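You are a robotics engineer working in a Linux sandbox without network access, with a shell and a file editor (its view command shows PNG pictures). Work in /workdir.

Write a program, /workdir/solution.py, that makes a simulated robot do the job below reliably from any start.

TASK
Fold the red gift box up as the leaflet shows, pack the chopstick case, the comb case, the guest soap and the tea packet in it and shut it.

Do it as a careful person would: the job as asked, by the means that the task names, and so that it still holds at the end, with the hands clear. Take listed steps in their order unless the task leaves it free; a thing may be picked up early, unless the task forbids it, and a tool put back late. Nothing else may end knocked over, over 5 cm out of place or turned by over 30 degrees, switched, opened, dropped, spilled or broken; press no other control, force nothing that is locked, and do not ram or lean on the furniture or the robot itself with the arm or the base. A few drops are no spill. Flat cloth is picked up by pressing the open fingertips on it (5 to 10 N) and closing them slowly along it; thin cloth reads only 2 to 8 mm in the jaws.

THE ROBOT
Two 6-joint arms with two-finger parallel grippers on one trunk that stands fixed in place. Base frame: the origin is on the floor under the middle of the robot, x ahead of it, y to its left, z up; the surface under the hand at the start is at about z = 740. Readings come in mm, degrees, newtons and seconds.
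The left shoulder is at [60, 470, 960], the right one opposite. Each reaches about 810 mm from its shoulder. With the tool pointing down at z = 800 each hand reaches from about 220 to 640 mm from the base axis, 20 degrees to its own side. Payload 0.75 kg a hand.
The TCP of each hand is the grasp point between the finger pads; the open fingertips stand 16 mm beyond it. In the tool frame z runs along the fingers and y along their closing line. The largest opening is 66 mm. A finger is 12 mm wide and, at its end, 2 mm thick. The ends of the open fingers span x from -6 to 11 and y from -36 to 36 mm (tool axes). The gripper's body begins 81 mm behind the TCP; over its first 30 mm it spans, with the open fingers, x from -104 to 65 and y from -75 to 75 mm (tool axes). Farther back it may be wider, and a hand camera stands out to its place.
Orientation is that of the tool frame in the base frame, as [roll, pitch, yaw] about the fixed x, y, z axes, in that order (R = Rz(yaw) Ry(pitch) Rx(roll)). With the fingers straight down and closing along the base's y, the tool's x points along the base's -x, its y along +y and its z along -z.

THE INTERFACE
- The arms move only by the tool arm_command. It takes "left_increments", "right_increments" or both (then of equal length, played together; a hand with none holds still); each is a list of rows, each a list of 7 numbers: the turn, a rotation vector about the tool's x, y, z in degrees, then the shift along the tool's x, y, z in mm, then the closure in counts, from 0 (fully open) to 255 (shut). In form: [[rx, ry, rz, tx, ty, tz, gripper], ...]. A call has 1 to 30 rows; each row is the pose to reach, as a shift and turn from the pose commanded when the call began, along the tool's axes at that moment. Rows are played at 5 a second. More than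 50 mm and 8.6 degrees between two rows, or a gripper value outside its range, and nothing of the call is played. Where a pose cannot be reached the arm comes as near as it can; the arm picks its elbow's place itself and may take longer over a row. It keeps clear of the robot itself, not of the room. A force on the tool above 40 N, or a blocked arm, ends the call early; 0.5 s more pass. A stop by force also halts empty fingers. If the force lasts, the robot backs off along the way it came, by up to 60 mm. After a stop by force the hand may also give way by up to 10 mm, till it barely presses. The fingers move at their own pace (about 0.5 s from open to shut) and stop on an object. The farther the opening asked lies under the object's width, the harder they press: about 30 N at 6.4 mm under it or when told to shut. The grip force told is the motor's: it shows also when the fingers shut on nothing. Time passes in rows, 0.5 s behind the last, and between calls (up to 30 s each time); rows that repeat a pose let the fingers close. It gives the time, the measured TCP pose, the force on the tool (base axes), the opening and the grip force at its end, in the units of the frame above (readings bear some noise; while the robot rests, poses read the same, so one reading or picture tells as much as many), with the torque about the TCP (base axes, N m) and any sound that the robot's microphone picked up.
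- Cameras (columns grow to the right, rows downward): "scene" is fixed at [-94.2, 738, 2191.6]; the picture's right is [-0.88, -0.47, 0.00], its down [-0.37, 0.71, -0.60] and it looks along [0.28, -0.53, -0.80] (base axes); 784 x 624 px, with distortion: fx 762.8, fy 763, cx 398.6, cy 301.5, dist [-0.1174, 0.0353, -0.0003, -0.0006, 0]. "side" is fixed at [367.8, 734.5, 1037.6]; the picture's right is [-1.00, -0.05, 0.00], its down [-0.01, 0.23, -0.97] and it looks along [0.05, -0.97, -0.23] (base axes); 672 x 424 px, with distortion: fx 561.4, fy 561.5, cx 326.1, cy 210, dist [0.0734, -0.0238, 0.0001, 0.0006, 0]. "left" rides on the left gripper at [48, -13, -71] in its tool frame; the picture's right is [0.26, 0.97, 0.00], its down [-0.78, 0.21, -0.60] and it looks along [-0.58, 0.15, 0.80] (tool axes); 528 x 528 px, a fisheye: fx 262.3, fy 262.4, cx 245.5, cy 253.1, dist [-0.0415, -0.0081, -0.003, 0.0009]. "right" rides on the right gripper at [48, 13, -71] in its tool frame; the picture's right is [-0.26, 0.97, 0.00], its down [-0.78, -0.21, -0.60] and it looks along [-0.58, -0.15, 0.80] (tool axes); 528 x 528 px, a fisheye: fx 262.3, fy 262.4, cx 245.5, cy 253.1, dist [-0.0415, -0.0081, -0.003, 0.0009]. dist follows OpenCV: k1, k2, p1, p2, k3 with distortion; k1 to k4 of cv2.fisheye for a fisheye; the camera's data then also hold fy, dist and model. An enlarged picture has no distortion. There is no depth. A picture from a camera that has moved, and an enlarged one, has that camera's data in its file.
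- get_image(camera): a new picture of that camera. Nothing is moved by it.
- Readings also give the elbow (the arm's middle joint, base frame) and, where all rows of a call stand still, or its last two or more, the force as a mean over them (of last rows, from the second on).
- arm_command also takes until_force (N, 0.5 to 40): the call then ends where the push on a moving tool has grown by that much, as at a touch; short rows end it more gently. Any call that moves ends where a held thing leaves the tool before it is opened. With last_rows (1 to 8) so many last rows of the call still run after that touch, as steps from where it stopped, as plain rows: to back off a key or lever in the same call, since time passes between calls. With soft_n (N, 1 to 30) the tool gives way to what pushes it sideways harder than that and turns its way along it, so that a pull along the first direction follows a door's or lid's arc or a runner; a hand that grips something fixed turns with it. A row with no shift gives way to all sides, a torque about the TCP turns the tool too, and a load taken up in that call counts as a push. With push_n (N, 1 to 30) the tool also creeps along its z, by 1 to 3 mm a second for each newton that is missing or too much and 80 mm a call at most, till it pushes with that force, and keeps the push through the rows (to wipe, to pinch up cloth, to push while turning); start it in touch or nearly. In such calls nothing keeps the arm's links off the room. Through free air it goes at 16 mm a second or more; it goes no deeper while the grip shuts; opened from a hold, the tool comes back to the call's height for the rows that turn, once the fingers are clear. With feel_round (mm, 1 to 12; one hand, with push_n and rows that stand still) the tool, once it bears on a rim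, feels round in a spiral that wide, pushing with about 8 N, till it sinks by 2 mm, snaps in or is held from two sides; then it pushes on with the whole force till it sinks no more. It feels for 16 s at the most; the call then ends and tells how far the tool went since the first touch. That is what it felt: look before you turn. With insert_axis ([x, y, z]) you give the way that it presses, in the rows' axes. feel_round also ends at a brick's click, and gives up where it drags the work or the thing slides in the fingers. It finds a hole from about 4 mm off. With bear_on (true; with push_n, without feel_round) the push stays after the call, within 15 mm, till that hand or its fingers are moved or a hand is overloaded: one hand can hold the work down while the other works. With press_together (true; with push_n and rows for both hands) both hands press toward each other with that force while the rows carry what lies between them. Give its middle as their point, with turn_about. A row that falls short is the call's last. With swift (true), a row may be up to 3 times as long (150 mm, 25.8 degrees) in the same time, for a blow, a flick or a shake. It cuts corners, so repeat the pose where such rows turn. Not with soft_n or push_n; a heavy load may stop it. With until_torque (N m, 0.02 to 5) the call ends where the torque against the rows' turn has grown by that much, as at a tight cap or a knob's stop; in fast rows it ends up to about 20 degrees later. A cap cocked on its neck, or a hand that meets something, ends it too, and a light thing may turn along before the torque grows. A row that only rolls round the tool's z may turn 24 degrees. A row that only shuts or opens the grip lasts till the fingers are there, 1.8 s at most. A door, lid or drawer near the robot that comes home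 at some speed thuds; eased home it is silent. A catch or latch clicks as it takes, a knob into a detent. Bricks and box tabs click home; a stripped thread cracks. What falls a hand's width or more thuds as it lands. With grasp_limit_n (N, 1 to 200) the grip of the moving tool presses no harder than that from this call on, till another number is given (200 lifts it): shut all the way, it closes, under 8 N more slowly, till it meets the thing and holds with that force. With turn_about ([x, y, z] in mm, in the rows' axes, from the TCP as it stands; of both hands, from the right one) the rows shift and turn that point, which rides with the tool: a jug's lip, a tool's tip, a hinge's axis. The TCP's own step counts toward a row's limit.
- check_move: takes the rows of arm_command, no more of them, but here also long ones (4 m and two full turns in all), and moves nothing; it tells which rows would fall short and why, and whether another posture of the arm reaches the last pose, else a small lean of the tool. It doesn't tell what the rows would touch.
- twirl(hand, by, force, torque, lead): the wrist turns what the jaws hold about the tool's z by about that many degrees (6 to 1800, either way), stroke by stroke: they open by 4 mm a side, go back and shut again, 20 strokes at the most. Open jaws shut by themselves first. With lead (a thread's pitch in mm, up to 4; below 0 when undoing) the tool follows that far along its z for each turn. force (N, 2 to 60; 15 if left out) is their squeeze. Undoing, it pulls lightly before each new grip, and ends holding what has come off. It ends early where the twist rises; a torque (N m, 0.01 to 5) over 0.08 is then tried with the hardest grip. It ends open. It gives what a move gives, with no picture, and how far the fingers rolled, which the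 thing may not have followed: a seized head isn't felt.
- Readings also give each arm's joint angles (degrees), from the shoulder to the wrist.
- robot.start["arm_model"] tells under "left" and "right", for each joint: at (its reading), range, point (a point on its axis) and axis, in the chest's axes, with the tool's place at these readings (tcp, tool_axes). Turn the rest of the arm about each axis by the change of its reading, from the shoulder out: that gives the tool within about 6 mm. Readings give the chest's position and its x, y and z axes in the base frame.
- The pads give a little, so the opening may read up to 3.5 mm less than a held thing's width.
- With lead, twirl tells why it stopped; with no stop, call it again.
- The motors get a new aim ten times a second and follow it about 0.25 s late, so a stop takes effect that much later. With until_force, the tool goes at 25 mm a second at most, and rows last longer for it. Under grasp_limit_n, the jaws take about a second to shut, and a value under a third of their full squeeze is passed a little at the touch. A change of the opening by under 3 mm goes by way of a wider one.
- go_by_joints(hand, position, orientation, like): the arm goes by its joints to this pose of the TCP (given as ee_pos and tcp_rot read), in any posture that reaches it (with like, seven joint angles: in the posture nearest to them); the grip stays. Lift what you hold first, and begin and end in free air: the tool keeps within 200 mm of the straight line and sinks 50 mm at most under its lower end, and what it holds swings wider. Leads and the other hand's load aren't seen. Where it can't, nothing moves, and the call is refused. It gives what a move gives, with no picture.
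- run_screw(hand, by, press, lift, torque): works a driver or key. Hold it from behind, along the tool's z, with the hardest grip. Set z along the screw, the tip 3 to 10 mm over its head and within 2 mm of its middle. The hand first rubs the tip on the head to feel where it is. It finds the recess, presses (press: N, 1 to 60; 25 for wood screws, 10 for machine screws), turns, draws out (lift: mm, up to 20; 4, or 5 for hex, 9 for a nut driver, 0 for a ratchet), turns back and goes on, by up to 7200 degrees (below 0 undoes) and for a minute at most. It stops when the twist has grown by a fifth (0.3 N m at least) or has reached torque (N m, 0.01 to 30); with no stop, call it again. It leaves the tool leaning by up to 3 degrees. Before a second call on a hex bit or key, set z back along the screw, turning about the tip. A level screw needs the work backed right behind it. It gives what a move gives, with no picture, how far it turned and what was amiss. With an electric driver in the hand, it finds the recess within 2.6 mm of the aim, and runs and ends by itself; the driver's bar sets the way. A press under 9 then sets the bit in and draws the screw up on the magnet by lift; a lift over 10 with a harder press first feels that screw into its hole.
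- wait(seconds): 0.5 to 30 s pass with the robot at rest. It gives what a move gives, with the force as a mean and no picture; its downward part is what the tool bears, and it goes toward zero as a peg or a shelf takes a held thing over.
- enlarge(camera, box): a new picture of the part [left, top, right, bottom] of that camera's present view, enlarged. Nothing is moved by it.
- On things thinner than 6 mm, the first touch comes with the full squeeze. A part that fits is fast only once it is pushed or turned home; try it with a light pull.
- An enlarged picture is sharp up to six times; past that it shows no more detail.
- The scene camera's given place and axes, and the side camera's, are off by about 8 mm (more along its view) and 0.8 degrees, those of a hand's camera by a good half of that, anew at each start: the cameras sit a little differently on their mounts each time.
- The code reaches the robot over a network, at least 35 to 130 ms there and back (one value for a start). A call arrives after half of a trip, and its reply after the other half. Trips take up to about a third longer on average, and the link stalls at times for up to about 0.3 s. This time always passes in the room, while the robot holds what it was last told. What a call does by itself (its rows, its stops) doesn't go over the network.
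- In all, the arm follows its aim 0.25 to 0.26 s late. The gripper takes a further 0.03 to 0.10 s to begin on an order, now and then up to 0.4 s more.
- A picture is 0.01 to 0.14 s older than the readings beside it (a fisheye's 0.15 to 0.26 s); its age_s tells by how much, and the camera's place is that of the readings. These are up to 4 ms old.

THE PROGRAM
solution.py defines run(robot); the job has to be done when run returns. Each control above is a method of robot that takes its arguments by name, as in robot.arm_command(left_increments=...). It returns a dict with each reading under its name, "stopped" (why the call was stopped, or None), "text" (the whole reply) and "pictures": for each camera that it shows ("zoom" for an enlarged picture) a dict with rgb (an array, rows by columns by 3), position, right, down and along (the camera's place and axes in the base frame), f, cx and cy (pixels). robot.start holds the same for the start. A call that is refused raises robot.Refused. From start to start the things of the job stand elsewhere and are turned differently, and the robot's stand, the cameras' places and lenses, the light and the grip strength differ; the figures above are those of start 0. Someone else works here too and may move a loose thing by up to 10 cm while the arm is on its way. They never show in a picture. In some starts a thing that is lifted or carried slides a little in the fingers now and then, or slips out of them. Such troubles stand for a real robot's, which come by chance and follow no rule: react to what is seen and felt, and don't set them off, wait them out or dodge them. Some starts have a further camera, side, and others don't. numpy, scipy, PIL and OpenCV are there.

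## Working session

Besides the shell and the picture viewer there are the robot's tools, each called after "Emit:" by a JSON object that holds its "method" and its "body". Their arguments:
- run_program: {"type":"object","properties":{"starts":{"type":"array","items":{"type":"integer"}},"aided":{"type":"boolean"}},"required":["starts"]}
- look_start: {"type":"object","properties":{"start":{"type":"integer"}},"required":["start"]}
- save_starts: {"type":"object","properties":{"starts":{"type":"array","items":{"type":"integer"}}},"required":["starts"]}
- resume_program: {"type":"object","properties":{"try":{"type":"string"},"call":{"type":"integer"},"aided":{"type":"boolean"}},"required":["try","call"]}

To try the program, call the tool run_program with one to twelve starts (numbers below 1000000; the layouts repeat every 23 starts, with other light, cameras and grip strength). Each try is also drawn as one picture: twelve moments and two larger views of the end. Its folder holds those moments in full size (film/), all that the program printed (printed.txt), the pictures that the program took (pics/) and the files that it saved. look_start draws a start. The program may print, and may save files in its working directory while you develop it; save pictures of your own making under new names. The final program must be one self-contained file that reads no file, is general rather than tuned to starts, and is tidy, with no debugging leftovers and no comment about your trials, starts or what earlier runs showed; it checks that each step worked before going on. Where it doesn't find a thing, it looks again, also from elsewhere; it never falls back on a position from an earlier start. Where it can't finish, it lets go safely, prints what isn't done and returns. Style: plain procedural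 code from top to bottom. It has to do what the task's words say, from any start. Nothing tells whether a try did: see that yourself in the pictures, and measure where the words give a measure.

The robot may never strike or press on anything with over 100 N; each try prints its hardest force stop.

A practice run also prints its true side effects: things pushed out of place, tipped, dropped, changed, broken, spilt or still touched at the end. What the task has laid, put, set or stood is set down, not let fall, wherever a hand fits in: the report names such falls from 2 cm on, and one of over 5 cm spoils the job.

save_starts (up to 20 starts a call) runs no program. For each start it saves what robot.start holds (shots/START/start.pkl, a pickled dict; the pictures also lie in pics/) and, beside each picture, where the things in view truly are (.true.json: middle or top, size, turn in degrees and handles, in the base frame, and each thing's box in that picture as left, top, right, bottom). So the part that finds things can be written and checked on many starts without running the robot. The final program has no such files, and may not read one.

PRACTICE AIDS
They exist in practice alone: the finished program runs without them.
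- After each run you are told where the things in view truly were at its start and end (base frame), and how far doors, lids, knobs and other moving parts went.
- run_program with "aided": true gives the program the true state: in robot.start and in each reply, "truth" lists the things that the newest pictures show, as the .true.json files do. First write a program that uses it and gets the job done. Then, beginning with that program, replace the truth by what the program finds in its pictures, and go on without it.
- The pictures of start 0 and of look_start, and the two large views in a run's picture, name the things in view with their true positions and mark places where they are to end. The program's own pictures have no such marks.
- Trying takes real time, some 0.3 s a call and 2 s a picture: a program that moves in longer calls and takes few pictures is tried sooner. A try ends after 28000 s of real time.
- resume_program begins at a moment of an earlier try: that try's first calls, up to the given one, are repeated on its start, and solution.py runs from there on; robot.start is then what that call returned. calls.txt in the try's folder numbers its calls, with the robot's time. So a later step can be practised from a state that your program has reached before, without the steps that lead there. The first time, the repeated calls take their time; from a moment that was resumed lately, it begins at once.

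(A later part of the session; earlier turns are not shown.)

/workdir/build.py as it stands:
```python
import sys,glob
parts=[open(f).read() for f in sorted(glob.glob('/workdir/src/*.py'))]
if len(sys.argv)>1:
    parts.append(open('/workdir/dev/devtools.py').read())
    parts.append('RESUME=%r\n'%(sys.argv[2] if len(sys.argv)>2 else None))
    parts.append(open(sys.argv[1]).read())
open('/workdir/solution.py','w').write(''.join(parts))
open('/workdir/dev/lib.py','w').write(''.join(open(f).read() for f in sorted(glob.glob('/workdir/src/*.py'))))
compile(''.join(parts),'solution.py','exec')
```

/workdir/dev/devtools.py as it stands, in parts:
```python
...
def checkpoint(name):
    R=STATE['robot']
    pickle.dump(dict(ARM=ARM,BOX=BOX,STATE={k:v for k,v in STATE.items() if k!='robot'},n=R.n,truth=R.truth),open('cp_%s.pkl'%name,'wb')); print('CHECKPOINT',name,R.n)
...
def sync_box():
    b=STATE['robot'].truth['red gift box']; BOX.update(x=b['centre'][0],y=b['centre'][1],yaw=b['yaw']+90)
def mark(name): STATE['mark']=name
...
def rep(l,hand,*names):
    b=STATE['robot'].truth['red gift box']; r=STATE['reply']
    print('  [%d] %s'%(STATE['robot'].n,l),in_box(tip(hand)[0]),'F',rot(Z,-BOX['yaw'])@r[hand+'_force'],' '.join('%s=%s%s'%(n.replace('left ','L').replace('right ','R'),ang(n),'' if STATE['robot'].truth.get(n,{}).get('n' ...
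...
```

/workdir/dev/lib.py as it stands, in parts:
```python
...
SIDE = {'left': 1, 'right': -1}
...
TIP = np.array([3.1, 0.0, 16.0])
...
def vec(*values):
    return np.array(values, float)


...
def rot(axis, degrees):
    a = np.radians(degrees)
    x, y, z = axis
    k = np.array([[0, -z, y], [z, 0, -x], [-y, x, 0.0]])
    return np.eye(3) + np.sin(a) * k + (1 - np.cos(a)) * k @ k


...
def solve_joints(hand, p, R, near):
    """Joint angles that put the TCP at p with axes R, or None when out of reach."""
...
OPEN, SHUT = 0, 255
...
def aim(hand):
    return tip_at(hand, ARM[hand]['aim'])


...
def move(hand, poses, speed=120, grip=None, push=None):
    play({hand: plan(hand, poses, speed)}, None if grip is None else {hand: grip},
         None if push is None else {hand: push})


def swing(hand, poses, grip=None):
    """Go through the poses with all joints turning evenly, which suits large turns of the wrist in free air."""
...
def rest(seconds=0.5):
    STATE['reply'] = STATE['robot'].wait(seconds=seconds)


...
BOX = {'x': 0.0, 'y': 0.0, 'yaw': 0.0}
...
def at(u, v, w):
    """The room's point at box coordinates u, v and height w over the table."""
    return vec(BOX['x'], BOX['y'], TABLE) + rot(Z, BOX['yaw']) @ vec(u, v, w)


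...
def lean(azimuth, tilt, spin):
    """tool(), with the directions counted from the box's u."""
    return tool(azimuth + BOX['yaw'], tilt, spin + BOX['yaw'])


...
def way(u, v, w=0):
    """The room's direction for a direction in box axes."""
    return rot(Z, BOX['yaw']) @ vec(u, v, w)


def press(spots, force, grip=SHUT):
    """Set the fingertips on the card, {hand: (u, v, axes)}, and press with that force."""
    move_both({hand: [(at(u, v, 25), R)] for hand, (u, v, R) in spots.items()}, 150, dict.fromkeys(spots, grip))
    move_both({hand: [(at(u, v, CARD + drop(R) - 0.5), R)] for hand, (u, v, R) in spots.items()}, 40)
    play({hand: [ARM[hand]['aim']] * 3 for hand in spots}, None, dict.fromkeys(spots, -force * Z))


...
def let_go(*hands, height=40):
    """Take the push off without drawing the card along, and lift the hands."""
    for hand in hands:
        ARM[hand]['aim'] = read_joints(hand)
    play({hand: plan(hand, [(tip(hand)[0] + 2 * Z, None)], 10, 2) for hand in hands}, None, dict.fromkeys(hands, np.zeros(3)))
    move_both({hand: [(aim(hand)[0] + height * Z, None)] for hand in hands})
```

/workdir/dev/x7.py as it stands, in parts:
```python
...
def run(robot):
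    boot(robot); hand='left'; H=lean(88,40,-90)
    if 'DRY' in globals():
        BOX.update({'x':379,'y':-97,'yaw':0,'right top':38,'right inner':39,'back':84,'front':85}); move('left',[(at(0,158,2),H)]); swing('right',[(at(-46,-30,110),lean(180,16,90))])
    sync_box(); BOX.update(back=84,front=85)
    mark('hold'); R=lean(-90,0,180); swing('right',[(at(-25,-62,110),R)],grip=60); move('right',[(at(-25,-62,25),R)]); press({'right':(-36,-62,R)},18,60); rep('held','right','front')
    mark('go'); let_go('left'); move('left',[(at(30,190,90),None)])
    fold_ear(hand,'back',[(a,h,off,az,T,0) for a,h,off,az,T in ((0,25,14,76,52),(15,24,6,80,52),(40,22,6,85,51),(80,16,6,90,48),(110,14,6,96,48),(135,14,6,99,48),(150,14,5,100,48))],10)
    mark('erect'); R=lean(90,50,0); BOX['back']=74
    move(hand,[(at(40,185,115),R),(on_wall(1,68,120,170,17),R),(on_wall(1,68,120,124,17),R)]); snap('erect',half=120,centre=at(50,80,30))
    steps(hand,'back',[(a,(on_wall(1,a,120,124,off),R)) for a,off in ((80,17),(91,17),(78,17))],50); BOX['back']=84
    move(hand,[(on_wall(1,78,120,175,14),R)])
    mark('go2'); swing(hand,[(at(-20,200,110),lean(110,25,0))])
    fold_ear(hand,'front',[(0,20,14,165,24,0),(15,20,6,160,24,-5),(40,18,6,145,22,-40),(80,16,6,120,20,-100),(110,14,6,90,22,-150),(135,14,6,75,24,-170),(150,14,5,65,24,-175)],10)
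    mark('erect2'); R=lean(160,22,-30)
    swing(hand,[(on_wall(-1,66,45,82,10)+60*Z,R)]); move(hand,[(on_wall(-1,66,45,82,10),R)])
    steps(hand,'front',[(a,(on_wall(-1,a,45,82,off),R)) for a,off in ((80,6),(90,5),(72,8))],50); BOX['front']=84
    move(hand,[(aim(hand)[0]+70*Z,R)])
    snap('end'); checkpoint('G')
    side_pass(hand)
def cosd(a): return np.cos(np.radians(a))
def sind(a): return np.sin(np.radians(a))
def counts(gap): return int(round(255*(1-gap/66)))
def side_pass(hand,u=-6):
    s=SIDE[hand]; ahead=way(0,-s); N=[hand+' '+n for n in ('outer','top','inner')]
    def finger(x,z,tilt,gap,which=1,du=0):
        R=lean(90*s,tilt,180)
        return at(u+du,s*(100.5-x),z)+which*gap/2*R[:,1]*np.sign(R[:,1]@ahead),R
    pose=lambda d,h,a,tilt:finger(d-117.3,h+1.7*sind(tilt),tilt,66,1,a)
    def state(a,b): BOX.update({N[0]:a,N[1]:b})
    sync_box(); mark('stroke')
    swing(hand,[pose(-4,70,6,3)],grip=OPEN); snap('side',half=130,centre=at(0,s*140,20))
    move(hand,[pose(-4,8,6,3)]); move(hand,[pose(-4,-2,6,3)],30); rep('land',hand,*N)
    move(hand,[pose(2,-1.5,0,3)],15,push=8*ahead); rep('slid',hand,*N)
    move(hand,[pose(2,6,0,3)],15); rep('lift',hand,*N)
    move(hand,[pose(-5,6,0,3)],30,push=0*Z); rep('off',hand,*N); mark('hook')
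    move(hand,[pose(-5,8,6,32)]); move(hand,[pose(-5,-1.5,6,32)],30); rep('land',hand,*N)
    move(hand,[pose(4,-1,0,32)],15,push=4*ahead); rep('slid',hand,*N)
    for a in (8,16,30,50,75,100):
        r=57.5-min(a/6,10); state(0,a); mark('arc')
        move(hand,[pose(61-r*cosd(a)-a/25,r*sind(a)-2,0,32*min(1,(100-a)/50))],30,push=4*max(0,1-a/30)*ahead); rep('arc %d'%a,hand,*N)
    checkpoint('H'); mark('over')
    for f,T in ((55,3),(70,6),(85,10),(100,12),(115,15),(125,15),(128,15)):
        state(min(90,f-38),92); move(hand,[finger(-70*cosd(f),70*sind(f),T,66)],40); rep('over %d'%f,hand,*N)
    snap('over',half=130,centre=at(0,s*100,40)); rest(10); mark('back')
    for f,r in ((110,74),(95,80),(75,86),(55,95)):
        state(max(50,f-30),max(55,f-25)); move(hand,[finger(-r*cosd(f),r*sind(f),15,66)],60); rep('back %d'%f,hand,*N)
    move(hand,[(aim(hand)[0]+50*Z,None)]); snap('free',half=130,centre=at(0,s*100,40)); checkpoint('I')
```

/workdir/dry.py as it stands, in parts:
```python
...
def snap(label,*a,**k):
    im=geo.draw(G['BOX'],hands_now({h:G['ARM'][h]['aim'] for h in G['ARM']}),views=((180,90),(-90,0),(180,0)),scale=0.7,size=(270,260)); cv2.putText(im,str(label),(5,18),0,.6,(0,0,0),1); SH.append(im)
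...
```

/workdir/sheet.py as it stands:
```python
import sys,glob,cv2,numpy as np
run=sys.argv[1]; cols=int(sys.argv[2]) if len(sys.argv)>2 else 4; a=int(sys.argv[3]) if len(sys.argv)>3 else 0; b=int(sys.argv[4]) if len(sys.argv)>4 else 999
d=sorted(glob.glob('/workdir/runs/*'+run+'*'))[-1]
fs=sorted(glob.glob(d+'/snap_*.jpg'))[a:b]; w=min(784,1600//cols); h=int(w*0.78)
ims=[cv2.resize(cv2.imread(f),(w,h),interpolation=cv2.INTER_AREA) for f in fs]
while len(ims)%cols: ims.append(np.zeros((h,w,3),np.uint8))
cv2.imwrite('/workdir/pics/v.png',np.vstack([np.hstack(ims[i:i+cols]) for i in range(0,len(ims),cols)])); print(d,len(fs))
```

```bash
cd /workdir; python3 - <<'EOF'
s=open('dev/x7.py').read()
a=s.index("def side_pass")
s=s[:a]+'''def side_pass(hand,u=-6):
    s=SIDE[hand]; ahead=way(0,-s); N=[hand+' '+n for n in ('outer','top','inner')]
    def finger(x,z,tilt,gap,which=1,du=0,spin=180,back=0):
        R=rot(way(0,-1),back)@lean(90*s,tilt,spin)
        return at(u+du,s*(100.5-x),z)+which*gap/2*R[:,1]*np.sign(R[:,1]@ahead),R
    pose=lambda d,h,a,tilt:finger(d-117.3,h+1.7*sind(tilt),tilt,66,1,a,0)
    def state(a,b): BOX.update({N[0]:a,N[1]:b})
    sync_box(); mark('stroke')
    swing(hand,[pose(-34,70,6,3)],grip=OPEN); snap('side',half=130,centre=at(0,s*140,20))
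    move(hand,[pose(-4,8,6,3)]); move(hand,[pose(-4,-2,6,3)],30); rep('land',hand,*N)
    move(hand,[pose(2,-1.5,0,3)],15,push=8*ahead); rep('slid',hand,*N)
    move(hand,[pose(2,6,0,3)],15); rep('lift',hand,*N)
    move(hand,[pose(-5,6,0,3)],30,push=0*Z); rep('off',hand,*N); mark('hook')
    move(hand,[pose(-5,8,6,30)]); move(hand,[pose(-5,-1.5,6,30)],30); rep('land',hand,*N)
    move(hand,[pose(4,-1,0,30)],15,push=4*ahead); rep('slid',hand,*N)
    for a in (8,16,30,50,75,100,120):
        r=57.5-min(a/6,12); state(0,a); mark('arc')
        move(hand,[pose(61-r*cosd(a)-min(a/25,2),r*sind(a)-2,0,30)],30,push=4*max(0,1-a/30)*ahead); rep('arc %d'%a,hand,*N)
    mark('release'); state(0,55)
    move(hand,[pose(55,45,0,30),pose(15,40,0,30),pose(-10,100,0,30)],80); rep('free',hand,*N)
    checkpoint('H'); mark('over')
    swing(hand,[finger(-112,100,8,66,back=5)]); move(hand,[finger(-112,28,8,66,back=5)])
    for x,z,b in ((-96,32,55),(-80,42,65),(-60,48,85)):
        state(3,b); move(hand,[finger(x,z,8,66,back=5)],40); rep('in',hand,*N)
    for f in (55,70,85,100,115,127):
        state(min(90,f-38),88); move(hand,[finger(-74*cosd(f),74*sind(f),10,66,back=8)],40); rep('over %d'%f,hand,*N)
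    snap('over',half=130,centre=at(0,s*100,40)); rest(10); mark('back')
    for f,r in ((110,76),(95,82),(75,88),(55,97)):
        state(max(50,f-30),max(55,f-25)); move(hand,[finger(-r*cosd(f),r*sind(f),10,66,back=8)],60); rep('back %d'%f,hand,*N)
    move(hand,[(aim(hand)[0]+50*Z,None)]); snap('free',half=130,centre=at(0,s*100,40)); checkpoint('I')
'''
s=s.replace("    side_pass(hand)\n","    mark('rehold'); let_go('right',height=8); R=lean(-90,25,180); press({'right':(-15,-50,R)},18,SHUT)\n    side_pass(hand)\n")
open('dev/x7.py','w').write(s)
EOF
python3 build.py dev/x7.py && python3 dry.py 9 | tail -9; python3 build.py dev/x7.py /workdir/runs/041_start9/cp_F.pkl
```

```text
left front ear 150 Lrail/Rrail:15
left front ear back 135 
left front ear back 110 
left front ear back 80 
erect2 Lfish/plate:19
front back 80 
front 90 
front back 72 
rehold Traceback (most recent call last):
  File "/workdir/dry.py", line 61, in <module>
    try: G['run'](f); print('dry ok, time',round(f.t))
         ~~~~~~~~^^^
  File "/workdir/solution.py", line 696, in run
    mark('rehold'); let_go('right',height=8); R=lean(-90,25,180); press({'right':(-15,-50,R)},18,SHUT)
                                                                  ~~~~~^^^^^^^^^^^^^^^^^^^^^^^^^^^^^^^
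  File "/workdir/solution.py", line 556, in press
    move_both({hand: [(at(u, v, 25), R)] for hand, (u, v, R) in spots.items()}, 150, dict.fromkeys(spots, grip))
    ~~~~~~~~~^^^^^^^^^^^^^^^^^^^^^^^^^^^^^^^^^^^^^^^^^^^^^^^^^^^^^^^^^^^^^^^^^^^^^^^^^^^^^^^^^^^^^^^^^^^^^^^^^^^
  File "/workdir/solution.py", line 242, in move_both
    play({hand: plan(hand, poses, speed) for hand, poses in paths.items()}, grips)
                ~~~~^^^^^^^^^^^^^^^^^^^^
  File "/workdir/solution.py", line 176, in plan
    raise Failed('the %s hand cannot reach %s' % (hand, np.round(p1)))
<run_path>.Failed: the right hand cannot reach [ 364. -147.  765.]
```

```bash
cd /workdir; python3 - <<'EOF'
s=open('dev/x7.py').read()
s=s.replace("R=lean(-90,25,180); press({'right':(-15,-50,R)},18,SHUT)","R=lean(-135,8,160); press({'right':(-10,-72,R)},20,130)")
s=s.replace("state(min(90,f-38),88); move(hand,[finger(-74*cosd(f),74*sind(f),10,66,back=8)],40)","state(min(90,f-38),88); move(hand,[finger(-74*cosd(f),74*sind(f),10,35,back=8)],40)")
s=s.replace("move(hand,[finger(-r*cosd(f),r*sind(f),10,66,back=8)],60)","move(hand,[finger(-r*cosd(f),r*sind(f),10,35,back=8)],60)")
s=s.replace("swing(hand,[finger(-112,100,8,66,back=5)]); move(hand,[finger(-112,28,8,66,back=5)])","swing(hand,[finger(-112,100,8,35,back=5)],grip=counts(35)); move(hand,[finger(-112,28,8,35,back=5)])").replace("finger(x,z,8,66,back=5)","finger(x,z,8,35,back=5)")
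open('dev/x7.py','w').write(s)
EOF
python3 build.py dev/x7.py && python3 dry.py 9 | tail -9; python3 build.py dev/x7.py /workdir/runs/041_start9/cp_F.pkl
```

```text
front 90 
front back 72 
rehold 
stroke 
hook   !! left STEP 13
arc 
release 
over Lfp/Rrail:18
back 
```

Emit:
{"method": "resume_program", "body": {"try": "041_start9", "call": 190, "aided": true}}

```text
start 9: the program ran to its end; ended at 482 s after 93 calls; force stops 0; side effects: gift box is still touched; picture: runs/044_start9/film.png
truly, at the start (base frame, mm): red gift box middle [362.0, -110.0, 741.0], turned -92.0 degrees; chopstick case middle [322.0, 215.0, 748.0], turned -45.0 degrees; red gift box inside top [366.0, -110.0, 742.0], turned -92.0 degrees; comb case middle [309.0, -510.0, 748.0], turned -144.0 degrees; guest soap middle [538.0, 106.0, 749.0], turned 88.0 degrees; tea packet middle [552.0, -375.0, 749.0], turned 98.0 degrees; red gift box right inner wall middle [357.0, -300.0, 741.0], turned to 0.0 degrees (shut 90.0, open 0.0); red gift box right wall top middle [358.0, -270.0, 741.0], turned to 0.0 degrees (shut 90.0, open 0.0); red gift box left front ear middle [283.0, 15.0, 741.0], turned to -0.0 degrees (shut 90.0, open 0.0); red gift box right outer wall middle [359.0, -239.0, 741.0], turned to 0.0 degrees (shut 90.0, open 0.0); red gift box left outer wall middle [366.0, 20.0, 741.0], turned to 0.0 degrees (shut 90.0, open 0.0); red gift box left wall top middle [367.0, 51.0, 741.0], turned to 0.0 degrees (shut 90.0, open 0.0); red gift box right back ear middle [442.0, -235.0, 741.0], turned to 0.0 degrees (shut 90.0, open 0.0); red gift box left inner wall middle [367.0, 81.0, 741.0], turned to 0.0 degrees (shut 90.0, open 0.0); red gift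 box right front ear middle [276.0, -230.0, 741.0], turned to -0.0 degrees (shut 90.0, open 0.0); red gift box front wall middle [278.0, -107.0, 741.0], turned to 0.0 degrees (shut 90.0, open 0.0)
truly, at the end (base frame, mm): red gift box middle [380.0, -96.0, 741.0], turned -90.0 degrees; chopstick case middle [322.0, 215.0, 748.0], turned -45.0 degrees; red gift box inside top [384.0, -96.0, 742.0], turned -90.0 degrees; comb case middle [309.0, -510.0, 748.0], turned -144.0 degrees; guest soap middle [538.0, 106.0, 749.0], turned 88.0 degrees; tea packet middle [552.0, -375.0, 749.0], turned 98.0 degrees; red gift box right outer wall middle [380.0, -226.0, 742.0], turned to 1.6 degrees (shut 90.0, open 0.0); red gift box left inner wall middle [380.0, 29.0, 827.0], turned to 3.1 degrees (shut 90.0, open 0.0); red gift box right front ear middle [314.0, -219.0, 766.0], turned to -1.2 degrees (shut 90.0, open 0.0); red gift box front wall middle [314.0, -96.0, 767.0], turned to 68.7 degrees (shut 90.0, open 0.0); red gift box right wall top middle [380.0, -256.0, 744.0], turned to 37.4 degrees (shut 90.0, open 0.0); red gift box left wall top middle [380.0, 24.0, 797.0], turned to 7.6 degrees (shut 90.0, open 0.0); red gift box right back ear middle [449.0, -219.0, 765.0], turned to -0.9 degrees (shut 90.0, open 0.0); red gift box right inner wall middle [380.0, -264.0, 773.0], turned to 38.5 degrees (shut 90.0, open 0.0); red gift box back wall middle [450.0, -96.0, 766.0], turned to 61.8 degrees (shut 90.0, open 0.0); red gift box left front ear middle [337.0, 2.0, 775.0], turned to 89.2 degrees (shut 90.0, open 0.0)
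truly, parts that move: red gift box right inner wall turns from 90 (shut) to 0 (open) degrees: 0 at the start, 0 to 38.7 on the way, 38.5 at the end; red gift box right wall top turns from 90 (shut) to 0 (open) degrees: 0 at the start, 0 to 37.5 on the way, 37.4 at the end; red gift box left front ear turns from 90 (shut) to 0 (open) degrees: -0 at the start, -0.9 to 155.7 on the way, 89.2 at the end; red gift box right outer wall turns from 90 (shut) to 0 (open) degrees: 0 at the start, 0 to 1.6 on the way, 1.6 at the end; red gift box left outer wall turns from 90 (shut) to 0 (open) degrees: 0 at the start, 0 to 121.4 on the way, 70.1 at the end; red gift box left wall top turns from 90 (shut) to 0 (open) degrees: 0 at the start, -0.6 to 19.7 on the way, 7.6 at the end; red gift box right back ear turns from 90 (shut) to 0 (open) degrees: 0 at the start, -1 to 0 on the way, -0.9 at the end; red gift box left inner wall turns from 90 (shut) to 0 (open) degrees: 0 at the start, 0 to 11.3 on the way, 3.1 at the end
.4 Ltop=10.1 Linner=9.4 [380.0, -97.0, 741.0] 0.0 0 gap 65.9
  [260] arc 75 [ -5.5 145.   60.2] F [-7.1  7.7  1.6] Louter=23.4 Ltop=18.1 Linner=11.2 [380.0, -97.0, 741.0] 0.0 0 gap 65.9
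  [261] arc 100 [ -4.  125.5  60.5] F [-7.4  8.   2.2] Louter=37.6 Ltop=13.8 Linner=7.4 [380.0, -97.0, 741.0] 0.0 0 gap 65.9
  [262] arc 120 [ -4.4 110.   54.6] F [-6.7  8.8  1. ] Louter=47.7 Ltop=9.1 Linner=3.1 [380.0, -97.0, 741.0] 0.0 0 gap 65.9
  [263] free [ -7.6 197.3 116.6] F [ 7.4 -7.6 -3. ] Louter=47.7? Ltop=7.2 Linner=2.9 [380.0, -97.0, 741.0] 0.0 0 gap 65.9
CHECKPOINT H 263
  [267] in [ -4.1 182.3  33.9] F [-5.8 10.1  3.1] Louter=17.4 Ltop=12.4 Linner=7.2 [380.0, -96.0, 741.0] 0.0 0 gap 35.4
  [268] in [ -1.  167.3  45.2] F [-5.7  9.7  2.3] Louter=24.2 Ltop=17.4 Linner=11.3 [380.0, -96.0, 741.0] 0.0 0 gap 35.4
  [269] in [ -6.6 144.3  51.3] F [-7.6  9.5  1.9] Louter=41.0 Ltop=14.8 Linner=8.9 [380.0, -96.0, 741.0] 0.0 0 gap 35.1
  [270] over 55 [ -5.  126.3  61.4] F [ 0.1  0.6 -6. ] Louter=51.8 Ltop=13.9 Linner=7.8 [380.0, -96.0, 741.0] 0.0 0 gap 35.1
  [271] over 70 [ -3.5 112.   72.1] F [-5.8 10.5  0.9] Louter=65.1 Ltop=11.0 Linner=5.3 [380.0, -96.0, 741.0] 0.0 0 gap 35.1
  [272] over 85 [-4.2 91.  76.6] F [-7.1 11.8 -0.3] Louter=81.9 Ltop=10.5 Linner=4.9 [380.0, -96.0, 741.0] 0.0 0 gap 35.1
  [273] over 100 [-1.8 72.5 77.2] F [-6.9 14.4  2.5] Louter=92.5 Ltop=19.7 Linner=10.1 [380.0, -96.0, 741.0] 0.0 0 gap 35.2
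  [274] over 115 [-1.7 54.4 73. ] F [-7.7 14.6  2. ] Louter=108.0 Ltop=16.8 Linner=8.9 [380.0, -96.0, 741.0] 0.0 0 gap 34.9
  [275] over 127 [-1.9 41.6 66.4] F [-8.5 16.9  2.2] Louter=119.2 Ltop=16.7 Linner=6.0 [380.0, -96.0, 741.0] 0.0 0 gap 35.5
[276 466s] over | ([380.0, -96.0, 741.0], 0.0, 0) back=84? front=71 Lbackear=154 Lfrontear=156 Linner=6 Louter=119 Ltop=16 Rinner=39? Router=2 Rtop=37
  [278] back 110 [-3.4 57.9 75.6] F [ 10.4 -16.4  -0.7] Louter=107.0 Ltop=16.9 Linner=10.5 [380.0, -96.0, 741.0] 0.0 0 gap 34.9
  [279] back 95 [-5.6 76.1 83.1] F [  8.4 -14.4  -2.7] Louter=93.3 Ltop=8.3 Linner=3.1 [380.0, -96.0, 741.0] 0.0 0 gap 34.7
  [280] back 75 [ -5.9 106.3  86.5] F [  7.6 -12.4  -2.8] Louter=72.4 Ltop=7.6 Linner=3.1 [380.0, -96.0, 741.0] 0.0 0 gap 34.7
  [281] back 55 [ -7.  137.9  82. ] F [  8.2 -11.   -3.8] Louter=70.1 Ltop=7.6 Linner=3.1 [380.0, -96.0, 741.0] 0.0 0 gap 34.7
[283 482s] free | ([380.0, -96.0, 741.0], 0.0, 0) back=62 front=69 Lbackear=90? Lfrontear=89 Linner=3 Louter=70? Ltop=8 Rinner=38 Router=2 Rtop=37
CHECKPOINT I 283
```

```bash
cd /workdir; cut -c1-170 runs/044_start9/printed.txt | head -62; python3 sheet.py 044 4
```

```text
  [195] held [-37.8 -61.8   2. ] F [-3.6 -6.3 18. ] front=81.4 [379.0, -97.0, 741.0] 0.0 0 gap 50.2
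[200 345s] before | ([379.0, -97.0, 741.0], 0.0, 0) back=84 front=81 Rinner=39 Rtop=38
  [201] at [ 71.8 138.9  25.7] F [-9.1  5.3  4.5] Lback ear=-1.1 back=83.5? [379.0, -97.0, 741.0] 0.0 0 gap 0.0
  [202] left back ear 15 [ 55.8 139.9  24.4] F [10.3 -5.2 -7.5] Lback ear=13.5 back=83.5? [379.0, -97.0, 741.0] 0.0 0 gap 0.0
  [203] left back ear 40 [ 39.  133.7  23. ] F [ 9.2 -5.6 -7.5] Lback ear=37.3 back=83.5? [379.0, -97.0, 741.0] 0.0 0 gap 0.0
  [204] left back ear 80 [ 20.8 112.9  18.6] F [ 8.5 -4.8 -7.4] Lback ear=73.4 back=83.5? [379.0, -97.0, 741.0] 0.0 0 gap 0.0
  [205] left back ear 110 [18.8 91.4 17.8] F [-4.   4.8  6.1] Lback ear=104.4 back=83.5? [379.0, -97.0, 741.0] 0.0 0 gap 0.0
  [206] left back ear 135 [25.4 75.5 18.5] F [-6.6  7.2  5.8] Lback ear=131.7 back=80.1 [379.0, -97.0, 741.0] 0.0 0 gap 0.0
  [207] left back ear 150 [33.  66.1 17.6] F [-5.6  6.5  4.8] Lback ear=148.7 back=77.1 [379.0, -97.0, 741.0] 0.0 0 gap 0.0
  [208] held [33.7 64.7 17.9] F [-2.7  4.4  2.6] Lback ear=150.9 back=77.0 [379.0, -97.0, 741.0] 0.0 0 gap 0.0
  [209] left back ear 135 [23.8 74.9 14.6] F [ 6.7 -7.8 -8.2] Lback ear=130.8 back=76.6 [379.0, -97.0, 741.0] 0.0 0 gap 0.0
  [210] left back ear 110 [17.8 93.  15.4] F [ 7.1 -7.1 -7.2] Lback ear=101.6 back=76.6? [379.0, -97.0, 741.0] 0.0 0 gap 0.0
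  [211] left back ear 80 [ 21.5 114.   16.7] F [ 6.1 -5.8 -8. ] Lback ear=89.8 back=76.6? [379.0, -97.0, 741.0] 0.0 0 gap 0.0
  [212] out [ 21.9 181.2  65.7] F [ 7.1 -4.5 -5.9] Lback ear=89.7 back=76.6? [379.0, -97.0, 741.0] 0.0 0 gap 0.0
[214 370s] erect | ([379.0, -97.0, 741.0], 0.0, 0) back=76 front=81 Lbackear=90 Rinner=39 Rtop=38
  [215] back 80 [ 94.5 124.3 114.2] F [11.6 -7.  -4.9] back=79.1 [379.0, -97.0, 741.0] 0.0 0 gap 0.0
  [216] back 91 [ 71.3 125.  119.8] F [11.8 -6.9 -4.3] back=87.9 [379.0, -97.0, 741.0] 0.0 0 gap 0.0
  [217] back 78 [ 96.4 124.4 113.6] F [-9.1  5.9  1.4] back=85.0 [379.0, -97.0, 741.0] 0.0 0 gap 0.0
[221 379s] before | ([379.0, -97.0, 741.0], 0.0, 0) back=85 front=81 Lbackear=90? Rinner=39 Rtop=38
  [222] at [-73.4 136.6  19.4] F [ 1.1 -0.8  3.4] Lfront ear=-0.9 front=81.4 [379.0, -97.0, 741.0] 0.0 0 gap 0.0
  [223] left front ear 15 [-56.  137.2  19.4] F [-1.3 -1.4 -1.3] Lfront ear=19.3 front=81.6 [379.0, -97.0, 741.0] 0.0 0 gap 0.0
  [224] left front ear 40 [-36.8 131.8  21.1] F [-3.5  7.5  3.2] Lfront ear=47.9 front=81.6 [379.0, -97.0, 741.0] 0.0 0 gap 0.0
  [225] left front ear 80 [-19.3 110.5  20.3] F [-5.7  8.4  3.1] Lfront ear=85.7 front=81.6 [379.0, -97.0, 741.0] 0.0 0 gap 0.0
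  [226] left front ear 110 [-16.8  90.9  19.8] F [-6.8  8.2  2.4] Lfront ear=110.4 front=78.5 [379.0, -97.0, 741.0] 0.0 0 gap 0.0
  [227] left front ear 135 [-21.7  75.8  19.3] F [-7.3 10.   3.9] Lfront ear=128.6 front=77.0 [379.0, -97.0, 741.0] 0.0 0 gap 0.0
  [228] left front ear 150 [-30.9  67.4  18.5] F [-7.6 10.4  3. ] Lfront ear=146.1 front=77.0 [379.0, -97.0, 741.0] 0.0 0 gap 0.0
  [229] held [-31.3  66.2  18. ] F [-3.8  5.8  2. ] Lfront ear=147.3 front=77.0 [380.0, -97.0, 741.0] 0.0 0 gap 0.0
  [230] left front ear 135 [-19.9  78.1  16. ] F [  9.3 -10.7  -4.6] Lfront ear=125.3 front=77.0 [380.0, -97.0, 741.0] 0.0 0 gap 0.0
  [231] left front ear 110 [-15.8  93.6  15.8] F [ 7.9 -9.6 -4.9] Lfront ear=107.2 front=77.0 [380.0, -97.0, 741.0] 0.0 0 gap 0.0
  [232] left front ear 80 [-19.7 113.3  18.6] F [ 6.5 -8.2 -6.4] Lfront ear=87.6 front=77.0 [380.0, -96.0, 741.0] 0.0 0 gap 0.0
  [233] out [-31.9 148.5  85.6] F [ 5.6 -9.2 -3.6] Lfront ear=87.6 front=77.0 [380.0, -96.0, 741.0] 0.0 0 gap 0.0
  [236] front 80 [-70.3  80.5  45.1] F [-3.5 10.3  2.2] front=81.6 [380.0, -96.0, 741.0] 0.0 0 gap 0.0
  [237] front 90 [-69.9  79.7  45. ] F [-8.  14.3  3.4] front=81.6 [380.0, -97.0, 741.0] 0.0 0 gap 0.0
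  [238] front 72 [-77.7  80.4  40.6] F [  4.9 -12.8  -5.2] front=81.6 [380.0, -97.0, 741.0] 0.0 0 gap 0.0
[240 416s] end | ([380.0, -97.0, 741.0], 0.0, 0) back=85 front=82 Lbackear=90 Lfrontear=88 Rinner=39 Rtop=37
CHECKPOINT G 240
[247 424s] side | ([380.0, -97.0, 741.0], 0.0, 0) back=84 front=81 Lbackear=90? Lfrontear=88? Rinner=39 Router=2 Rtop=37
  [249] land [  0.2 187.7   1.7] F [-5.5  6.9  3.5] Louter=0.0 Ltop=-0.6 Linner=1.0 [380.0, -97.0, 741.0] 0.0 0 gap 65.9
  [250] slid [ -1.1 184.5   1.8] F [-4.3  9.9  2.7] Louter=0.0 Ltop=-0.6 Linner=1.0 [380.0, -97.0, 741.0] 0.0 0 gap 65.9
  [251] lift [ -8.5 174.7  10.4] F [ 1.6 -2.2 -5.1] Louter=0.0 Ltop=1.1 Linner=1.1 [380.0, -97.0, 741.0] 0.0 0 gap 65.9
  [252] off [ -5.9 189.    5.9] F [ 8.6 -9.5 -5.1] Louter=0.0 Ltop=1.1 Linner=1.1 [380.0, -97.0, 741.0] 0.0 0 gap 65.9
  [254] land [ -0.3 194.8  16.4] F [-5.5  4.9  5.3] Louter=0.0 Ltop=1.1 Linner=1.1 [380.0, -97.0, 741.0] 0.0 0 gap 65.9
  [255] slid [ -2.9 186.9  16.4] F [-2.7  4.1  1.8] Louter=1.9 Ltop=1.3 Linner=1.2 [380.0, -97.0, 741.0] 0.0 0 gap 65.9
  [256] arc 8 [ -4.2 183.7  24.3] F [ 3.7 -0.8 -7. ] Louter=5.3 Ltop=3.4 Linner=3.1 [380.0, -97.0, 741.0] 0.0 0 gap 65.9
  [257] arc 16 [ -4.8 182.5  29.3] F [-0.2  0.7 -7.2] Louter=7.0 Ltop=4.3 Linner=4.0 [380.0, -97.0, 741.0] 0.0 0 gap 65.9
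  [258] arc 30 [ -4.9 176.9  39.6] F [-0.7  0.9 -5.9] Louter=10.9 Ltop=6.8 Linner=6.3 [380.0, -97.0, 741.0] 0.0 0 gap 65.9
  [259] arc 50 [ -5.7 165.2  52.6] F [-0.7  1.4 -6.5] Louter=17.4 Ltop=10.1 Linner=9.4 [380.0, -97.0, 741.0] 0.0 0 gap 65.9
  [260] arc 75 [ -5.5 145.   60.2] F [-7.1  7.7  1.6] Louter=23.4 Ltop=18.1 Linner=11.2 [380.0, -97.0, 741.0] 0.0 0 gap 65.9
  [261] arc 100 [ -4.  125.5  60.5] F [-7.4  8.   2.2] Louter=37.6 Ltop=13.8 Linner=7.4 [380.0, -97.0, 741.0] 0.0 0 gap 65.9
  [262] arc 120 [ -4.4 110.   54.6] F [-6.7  8.8  1. ] Louter=47.7 Ltop=9.1 Linner=3.1 [380.0, -97.0, 741.0] 0.0 0 gap 65.9
  [263] free [ -7.6 197.3 116.6] F [ 7.4 -7.6 -3. ] Louter=47.7? Ltop=7.2 Linner=2.9 [380.0, -97.0, 741.0] 0.0 0 gap 65.9
CHECKPOINT H 263
  [267] in [ -4.1 182.3  33.9] F [-5.8 10.1  3.1] Louter=17.4 Ltop=12.4 Linner=7.2 [380.0, -96.0, 741.0] 0.0 0 gap 35.4
  [268] in [ -1.  167.3  45.2] F [-5.7  9.7  2.3] Louter=24.2 Ltop=17.4 Linner=11.3 [380.0, -96.0, 741.0] 0.0 0 gap 35.4
  [269] in [ -6.6 144.3  51.3] F [-7.6  9.5  1.9] Louter=41.0 Ltop=14.8 Linner=8.9 [380.0, -96.0, 741.0] 0.0 0 gap 35.1
  [270] over 55 [ -5.  126.3  61.4] F [ 0.1  0.6 -6. ] Louter=51.8 Ltop=13.9 Linner=7.8 [380.0, -96.0, 741.0] 0.0 0 gap 35.1
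  [271] over 70 [ -3.5 112.   72.1] F [-5.8 10.5  0.9] Louter=65.1 Ltop=11.0 Linner=5.3 [380.0, -96.0, 741.0] 0.0 0 gap 35.1
  [272] over 85 [-4.2 91.  76.6] F [-7.1 11.8 -0.3] Louter=81.9 Ltop=10.5 Linner=4.9 [380.0, -96.0, 741.0] 0.0 0 gap 35.1
  [273] over 100 [-1.8 72.5 77.2] F [-6.9 14.4  2.5] Louter=92.5 Ltop=19.7 Linner=10.1 [380.0, -96.0, 741.0] 0.0 0 gap 35.2
  [274] over 115 [-1.7 54.4 73. ] F [-7.7 14.6  2. ] Louter=108.0 Ltop=16.8 Linner=8.9 [380.0, -96.0, 741.0] 0.0 0 gap 34.9
  [275] over 127 [-1.9 41.6 66.4] F [-8.5 16.9  2.2] Louter=119.2 Ltop=16.7 Linner=6.0 [380.0, -96.0, 741.0] 0.0 0 gap 35.5
[276 466s] over | ([380.0, -96.0, 741.0], 0.0, 0) back=84? front=71 Lbackear=154 Lfrontear=156 Linner=6 Louter=119 Ltop=16 Rinner=39? Router=2 Rtop=37
/workdir/runs/044_start9 7
```

View /workdir/pics/v.png

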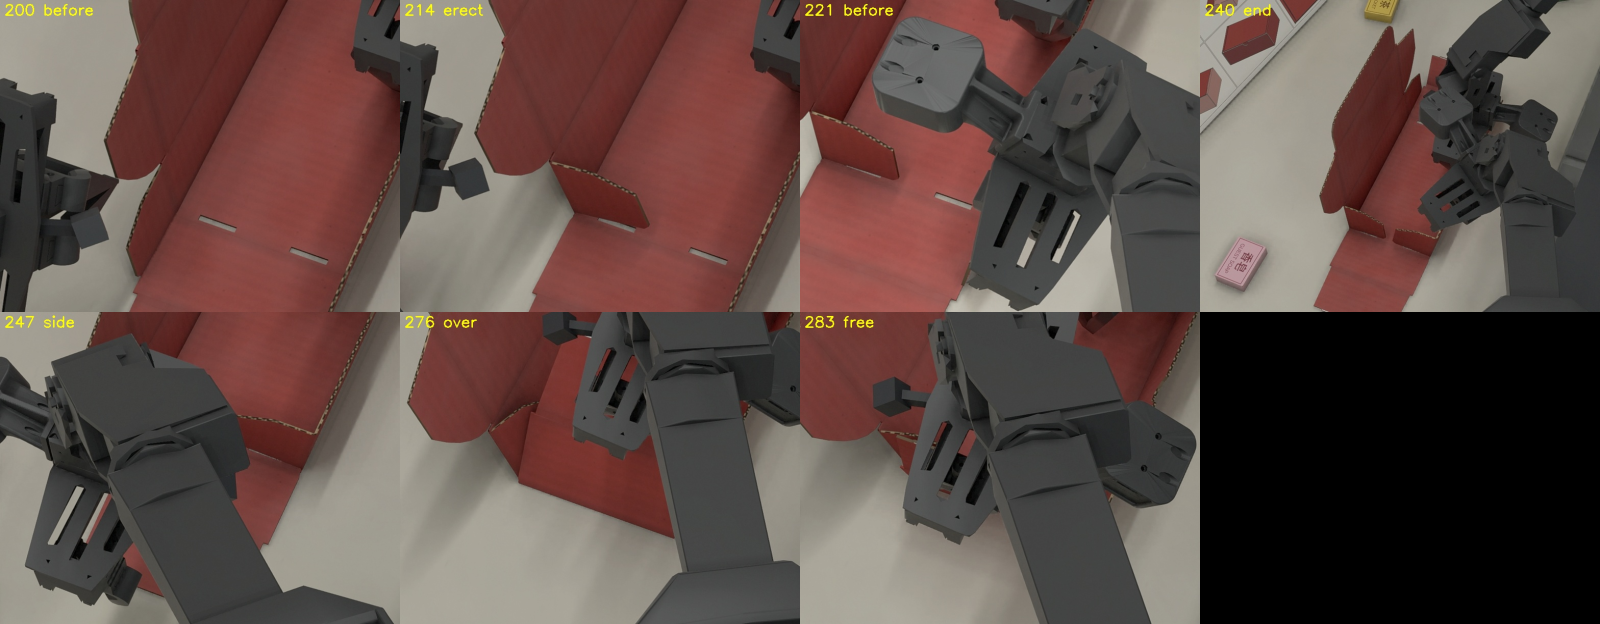

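```bash
cd /workdir
grep -n -i 'arc\|hook\|  [0-9]* ' runs/033_start9/printed.txt | head -20 | cut -c1-150; cd dev; cat > b5.py <<'EOF'
from best import *
for hand,poses in (('left',((378,-97,0),(378,-97,10))),('right',((378,-97,0),(400,-20,0),(400,-20,-15),(430,-20,-10)))):
  for bx,by,yaw in poses:
    BOX.update({'x':bx,'y':by,'yaw':yaw}); print(hand,bx,by,yaw); s=SIDE[hand]
    for d,back in ((0,0),(20,0),(30,0),(20,10)):
      print('  skew',d,'back',back,end='')
      for v,z,T in ((135,20,35),(105,60,35),(75,70,35),(80,45,20),(97,30,0)):
        R=rot(way(0,-1),back*T/35)@lean(90*s+s*d*T/35,T,180+s*d*T/35); q=solve_joints(hand,at(-6,s*v,z)-R@TIP,R,vec(0,0,90,0,60,0)); print(' ',None if q is None else q[[1,3,4,5]],end='')
      print()
    for d in (20,30):
      print('  spin only',d,end='')
      for v,z,T in ((135,20,35),(105,60,35),(75,70,35),(80,45,20),(97,30,0)):
        R=lean(90*s,T,180+s*d*T/35); q=solve_joints(hand,at(-6,s*v,z)-R@TIP,R,vec(0,0,90,0,60,0)); print(' ',None if q is None else q[[1,3,4,5]],end='')
      print()
EOF
python3 b5.py
```

```text
1:   hands say 376 -92 1.2 [68 107s] slid | ([376.0, -93.0, 741.0], 1.0, 0) 
4:     lift d=-0.7 z=5.7 [2.1, 0.8, 0.6] [376.0, -93.0]
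5:     off d=-4.1 z=5.0 [0.6, 0.9, 0.7] [376.0, -93.0]
6:  hook d=1.6 z=1.8 [2.0, 1.1, 0.9] [376.0, -93.0]
7:     a=8 d=3.8 z=6.7 [4.5, 2.1, 1.9] [376.0, -93.0]
8:     a=16 d=5.3 z=13.2 [6.6, 3.8, 3.4] [376.0, -93.0]
9:     a=30 d=12.1 z=22.6 [10.0, 6.7, 6.2] [376.0, -93.0]
10:     a=50 d=22.4 z=34.5 [14.4, 11.2, 10.6] [376.0, -93.0]
11:     a=75 d=44.1 z=44.6 [16.1, 34.7, 13.8] [376.0, -93.0]
12:     a=100 d=60.6 z=45.5 [16.4, 60.1, 14.6] [376.0, -93.0]
left 378 -97 0
  skew 0 back 0  [  39.  -58.   29. -176.]  [ 36. -47.  32. 169.]  [ 39. -41.  34. 160.]  [ 45. -16.  46. 137.]  [ 55.   0.  71. 123.]
  skew 20 back 0  [ 36. -62.  13. 168.]  [ 33. -36.  17. 139.]  [ 36. -26.  20. 127.]  [ 43. -12.  42. 121.]  [ 55.   0.  71. 123.]
  skew 30 back 0  [ 35. -46.   6. 142.]  [ 33. -12.  13. 106.]  [35. -5. 17. 97.]  [ 43.  -9.  41. 113.]  [ 55.   0.  71. 123.]
  skew 20 back 10  [35. 38. -5. 70.]  [ 32. -18.   5. 125.]  [ 35.  -1.   9. 106.]  [ 42.  -5.  36. 116.]  [ 55.   0.  71. 123.]
  spin only 20  [ 39. -58.  29. 163.]  [ 36. -46.  32. 148.]  [ 39. -41.  34. 140.]  [ 45. -16.  46. 125.]  [ 55.   0.  71. 123.]
  spin only 30  [ 39. -57.  29. 153.]  [ 36. -46.  32. 138.]  [ 39. -41.  34. 130.]  [ 45. -16.  46. 119.]  [ 55.   0.  71. 123.]
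left 378 -97 10
  skew 0 back 0  [  35.  -66.   18. -180.]  [ 33. -45.  22. 157.]  [ 36. -37.  25. 146.]  [ 42. -12.  41. 122.]  [ 53.   0.  69. 112.]
  skew 20 back 0  [ 34. -46.   3. 140.]  [32. -7. 12. 99.]  [35. -2. 17. 93.]  [ 42.  -6.  39. 105.]  [ 53.   0.  69. 112.]
  skew 30 back 0  [34. 62.  6. 21.]  [32. 26. 13. 56.]  [35. 21. 19. 60.]  [42. -2. 38. 96.]  [ 53.   0.  69. 112.]
  skew 20 back 10  [ 34. -58.  -9. 154.]  [32. 60. 10. 35.]  [34. 42. 14. 52.]  [41.  3. 35. 97.]  [ 53.   0.  69. 112.]
  spin only 20  [ 35. -66.  18. 160.]  [ 33. -45.  22. 136.]  [ 36. -36.  25. 126.]  [ 42. -12.  42. 110.]  [ 53.   0.  69. 112.]
  spin only 30  [ 35. -65.  18. 150.]  [ 33. -45.  23. 126.]  [ 36. -36.  25. 116.]  [ 42. -12.  42. 105.]  [ 53.   0.  69. 112.]
right 378 -97 0
  skew 0 back 0  [ 27.  69.  35. 140.]  [ 21.  61.  36. 154.]  [ 21.  59.  36. 161.]  [  24.   30.   34. -168.]  [  29.    0.   46. -138.]
  skew 20 back 0  [ 23.  96.  24. 134.]  [ 17.  79.  22. 157.]  [ 17.  72.  21. 169.]  [  23.   28.   29. -155.]  [  29.    0.   46. -138.]
  skew 30 back 0  [ 22. -64. -20. -54.]  [ 16.  92.  15. 156.]  [ 16.  80.  13. 172.]  [  22.   26.   26. -147.]  [  29.    0.   46. -138.]
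  skew 20 back 10  [ 23. -49. -25. -83.]  [ 16. -62. -18. -64.]  [ 16. -66. -14. -56.]  [  21.   26.   21. -154.]  [  29.    0.   46. -138.]
  spin only 20  [ 27.  68.  35. 160.]  [ 21.  61.  37. 175.]  [  21.   59.   36. -178.]  [  24.   30.   34. -157.]  [  29.    0.   46. -138.]
  spin only 30  [ 27.  68.  35. 170.]  [  21.   61.   37. -175.]  [  21.   58.   36. -168.]  [  24.   30.   34. -151.]  [  29.    0.   46. -138.]
right 400 -20 0
  skew 0 back 0  [ 32.  65.  33. 155.]  [ 28.  56.  35. 169.]  [ 29.  52.  35. 176.]  [  33.   24.   39. -155.]  [  39.    0.   56. -133.]
  skew 20 back 0  [ 29.  87.  19. 153.]  [  24.   65.   19. -180.]  [  25.   54.   19. -166.]  [  32.   21.   34. -141.]  [  39.    0.   56. -133.]
  skew 30 back 0  [ 28. -75. -13. -33.]  [  23.   65.   11. -170.]  [  25.   46.   12. -148.]  [  31.   18.   32. -133.]  [  39.    0.   56. -133.]
  skew 20 back 10  [ 28. -49. -17. -74.]  [ 23. -73. -11. -45.]  [ 24.  87.   8. 158.]  [  30.   16.   27. -137.]  [  39.    0.   56. -133.]
  spin only 20  [ 32.  64.  33. 175.]  [  28.   56.   35. -171.]  [  29.   52.   35. -163.]  [  33.   24.   39. -144.]  [  39.    0.   56. -133.]
  spin only 30  [  32.   64.   33. -175.]  [  28.   56.   35. -161.]  [  29.   52.   35. -153.]  [  33.   24.   39. -138.]  [  39.    0.   56. -133.]
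right 400 -20 -15
  skew 0 back 0  [ 27.  91.  20. 146.]  [ 23.  68.  21. 174.]  [  25.   57.   21. -173.]  [  30.   19.   31. -133.]  [  37.    0.   54. -115.]
  skew 20 back 0  [ 25. -37. -10. -62.]  [  21.   69.    5. -166.]  [  23.   28.    7. -123.]  [  29.   11.   28. -115.]  [  37.    0.   54. -115.]
  skew 30 back 0  [  25.   13.   -9. -100.]  [ 21. -64.   4. -22.]  [ 23. -34.   8. -50.]  [  29.    7.   27. -104.]  [  37.    0.   54. -115.]
  skew 20 back 10  [  26.   14.  -17. -113.]  [  22.   42.   -8. -140.]  [  23.   82.   -7. -179.]  [  28.   -1.   23. -103.]  [  37.    0.   54. -115.]
  spin only 20  [ 27.  91.  20. 167.]  [  23.   67.   21. -165.]  [  25.   57.   21. -152.]  [  30.   19.   31. -122.]  [  37.    0.   54. -115.]
  spin only 30  [ 27.  90.  20. 177.]  [  23.   67.   21. -155.]  [  25.   57.   21. -142.]  [  30.   19.   31. -116.]  [  37.    0.   54. -115.]
right 430 -20 -10
  skew 0 back 0  [ 31.  72.  27. 157.]  [ 27.  58.  28. 176.]  [  29.   52.   29. -175.]  [  34.   21.   37. -143.]  [  41.    0.   58. -124.]
  skew 20 back 0  [ 29. 100.  13. 151.]  [  25.   61.   13. -166.]  [  26.   43.   14. -146.]  [  33.   15.   33. -127.]  [  41.    0.   58. -124.]
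  skew 30 back 0  [ 28. -47.  -7. -50.]  [  24.   38.    6. -133.]  [  26.   13.    9. -105.]  [  32.   12.   31. -118.]  [  41.    0.   58. -124.]
  skew 20 back 10  [ 29. -18. -14. -92.]  [ 24. -33.  -4. -74.]  [  26.   33.    1. -139.]  [  31.    7.   27. -120.]  [  41.    0.   58. -124.]
  spin only 20  [ 31.  72.  27. 178.]  [  27.   58.   28. -164.]  [  29.   52.   29. -154.]  [  34.   21.   37. -132.]  [  41.    0.   58. -124.]
  spin only 30  [  31.   72.   27. -172.]  [  28.   58.   28. -154.]  [  29.   52.   29. -144.]  [  34.   21.   37. -126.]  [  41.    0.   58. -124.]
```

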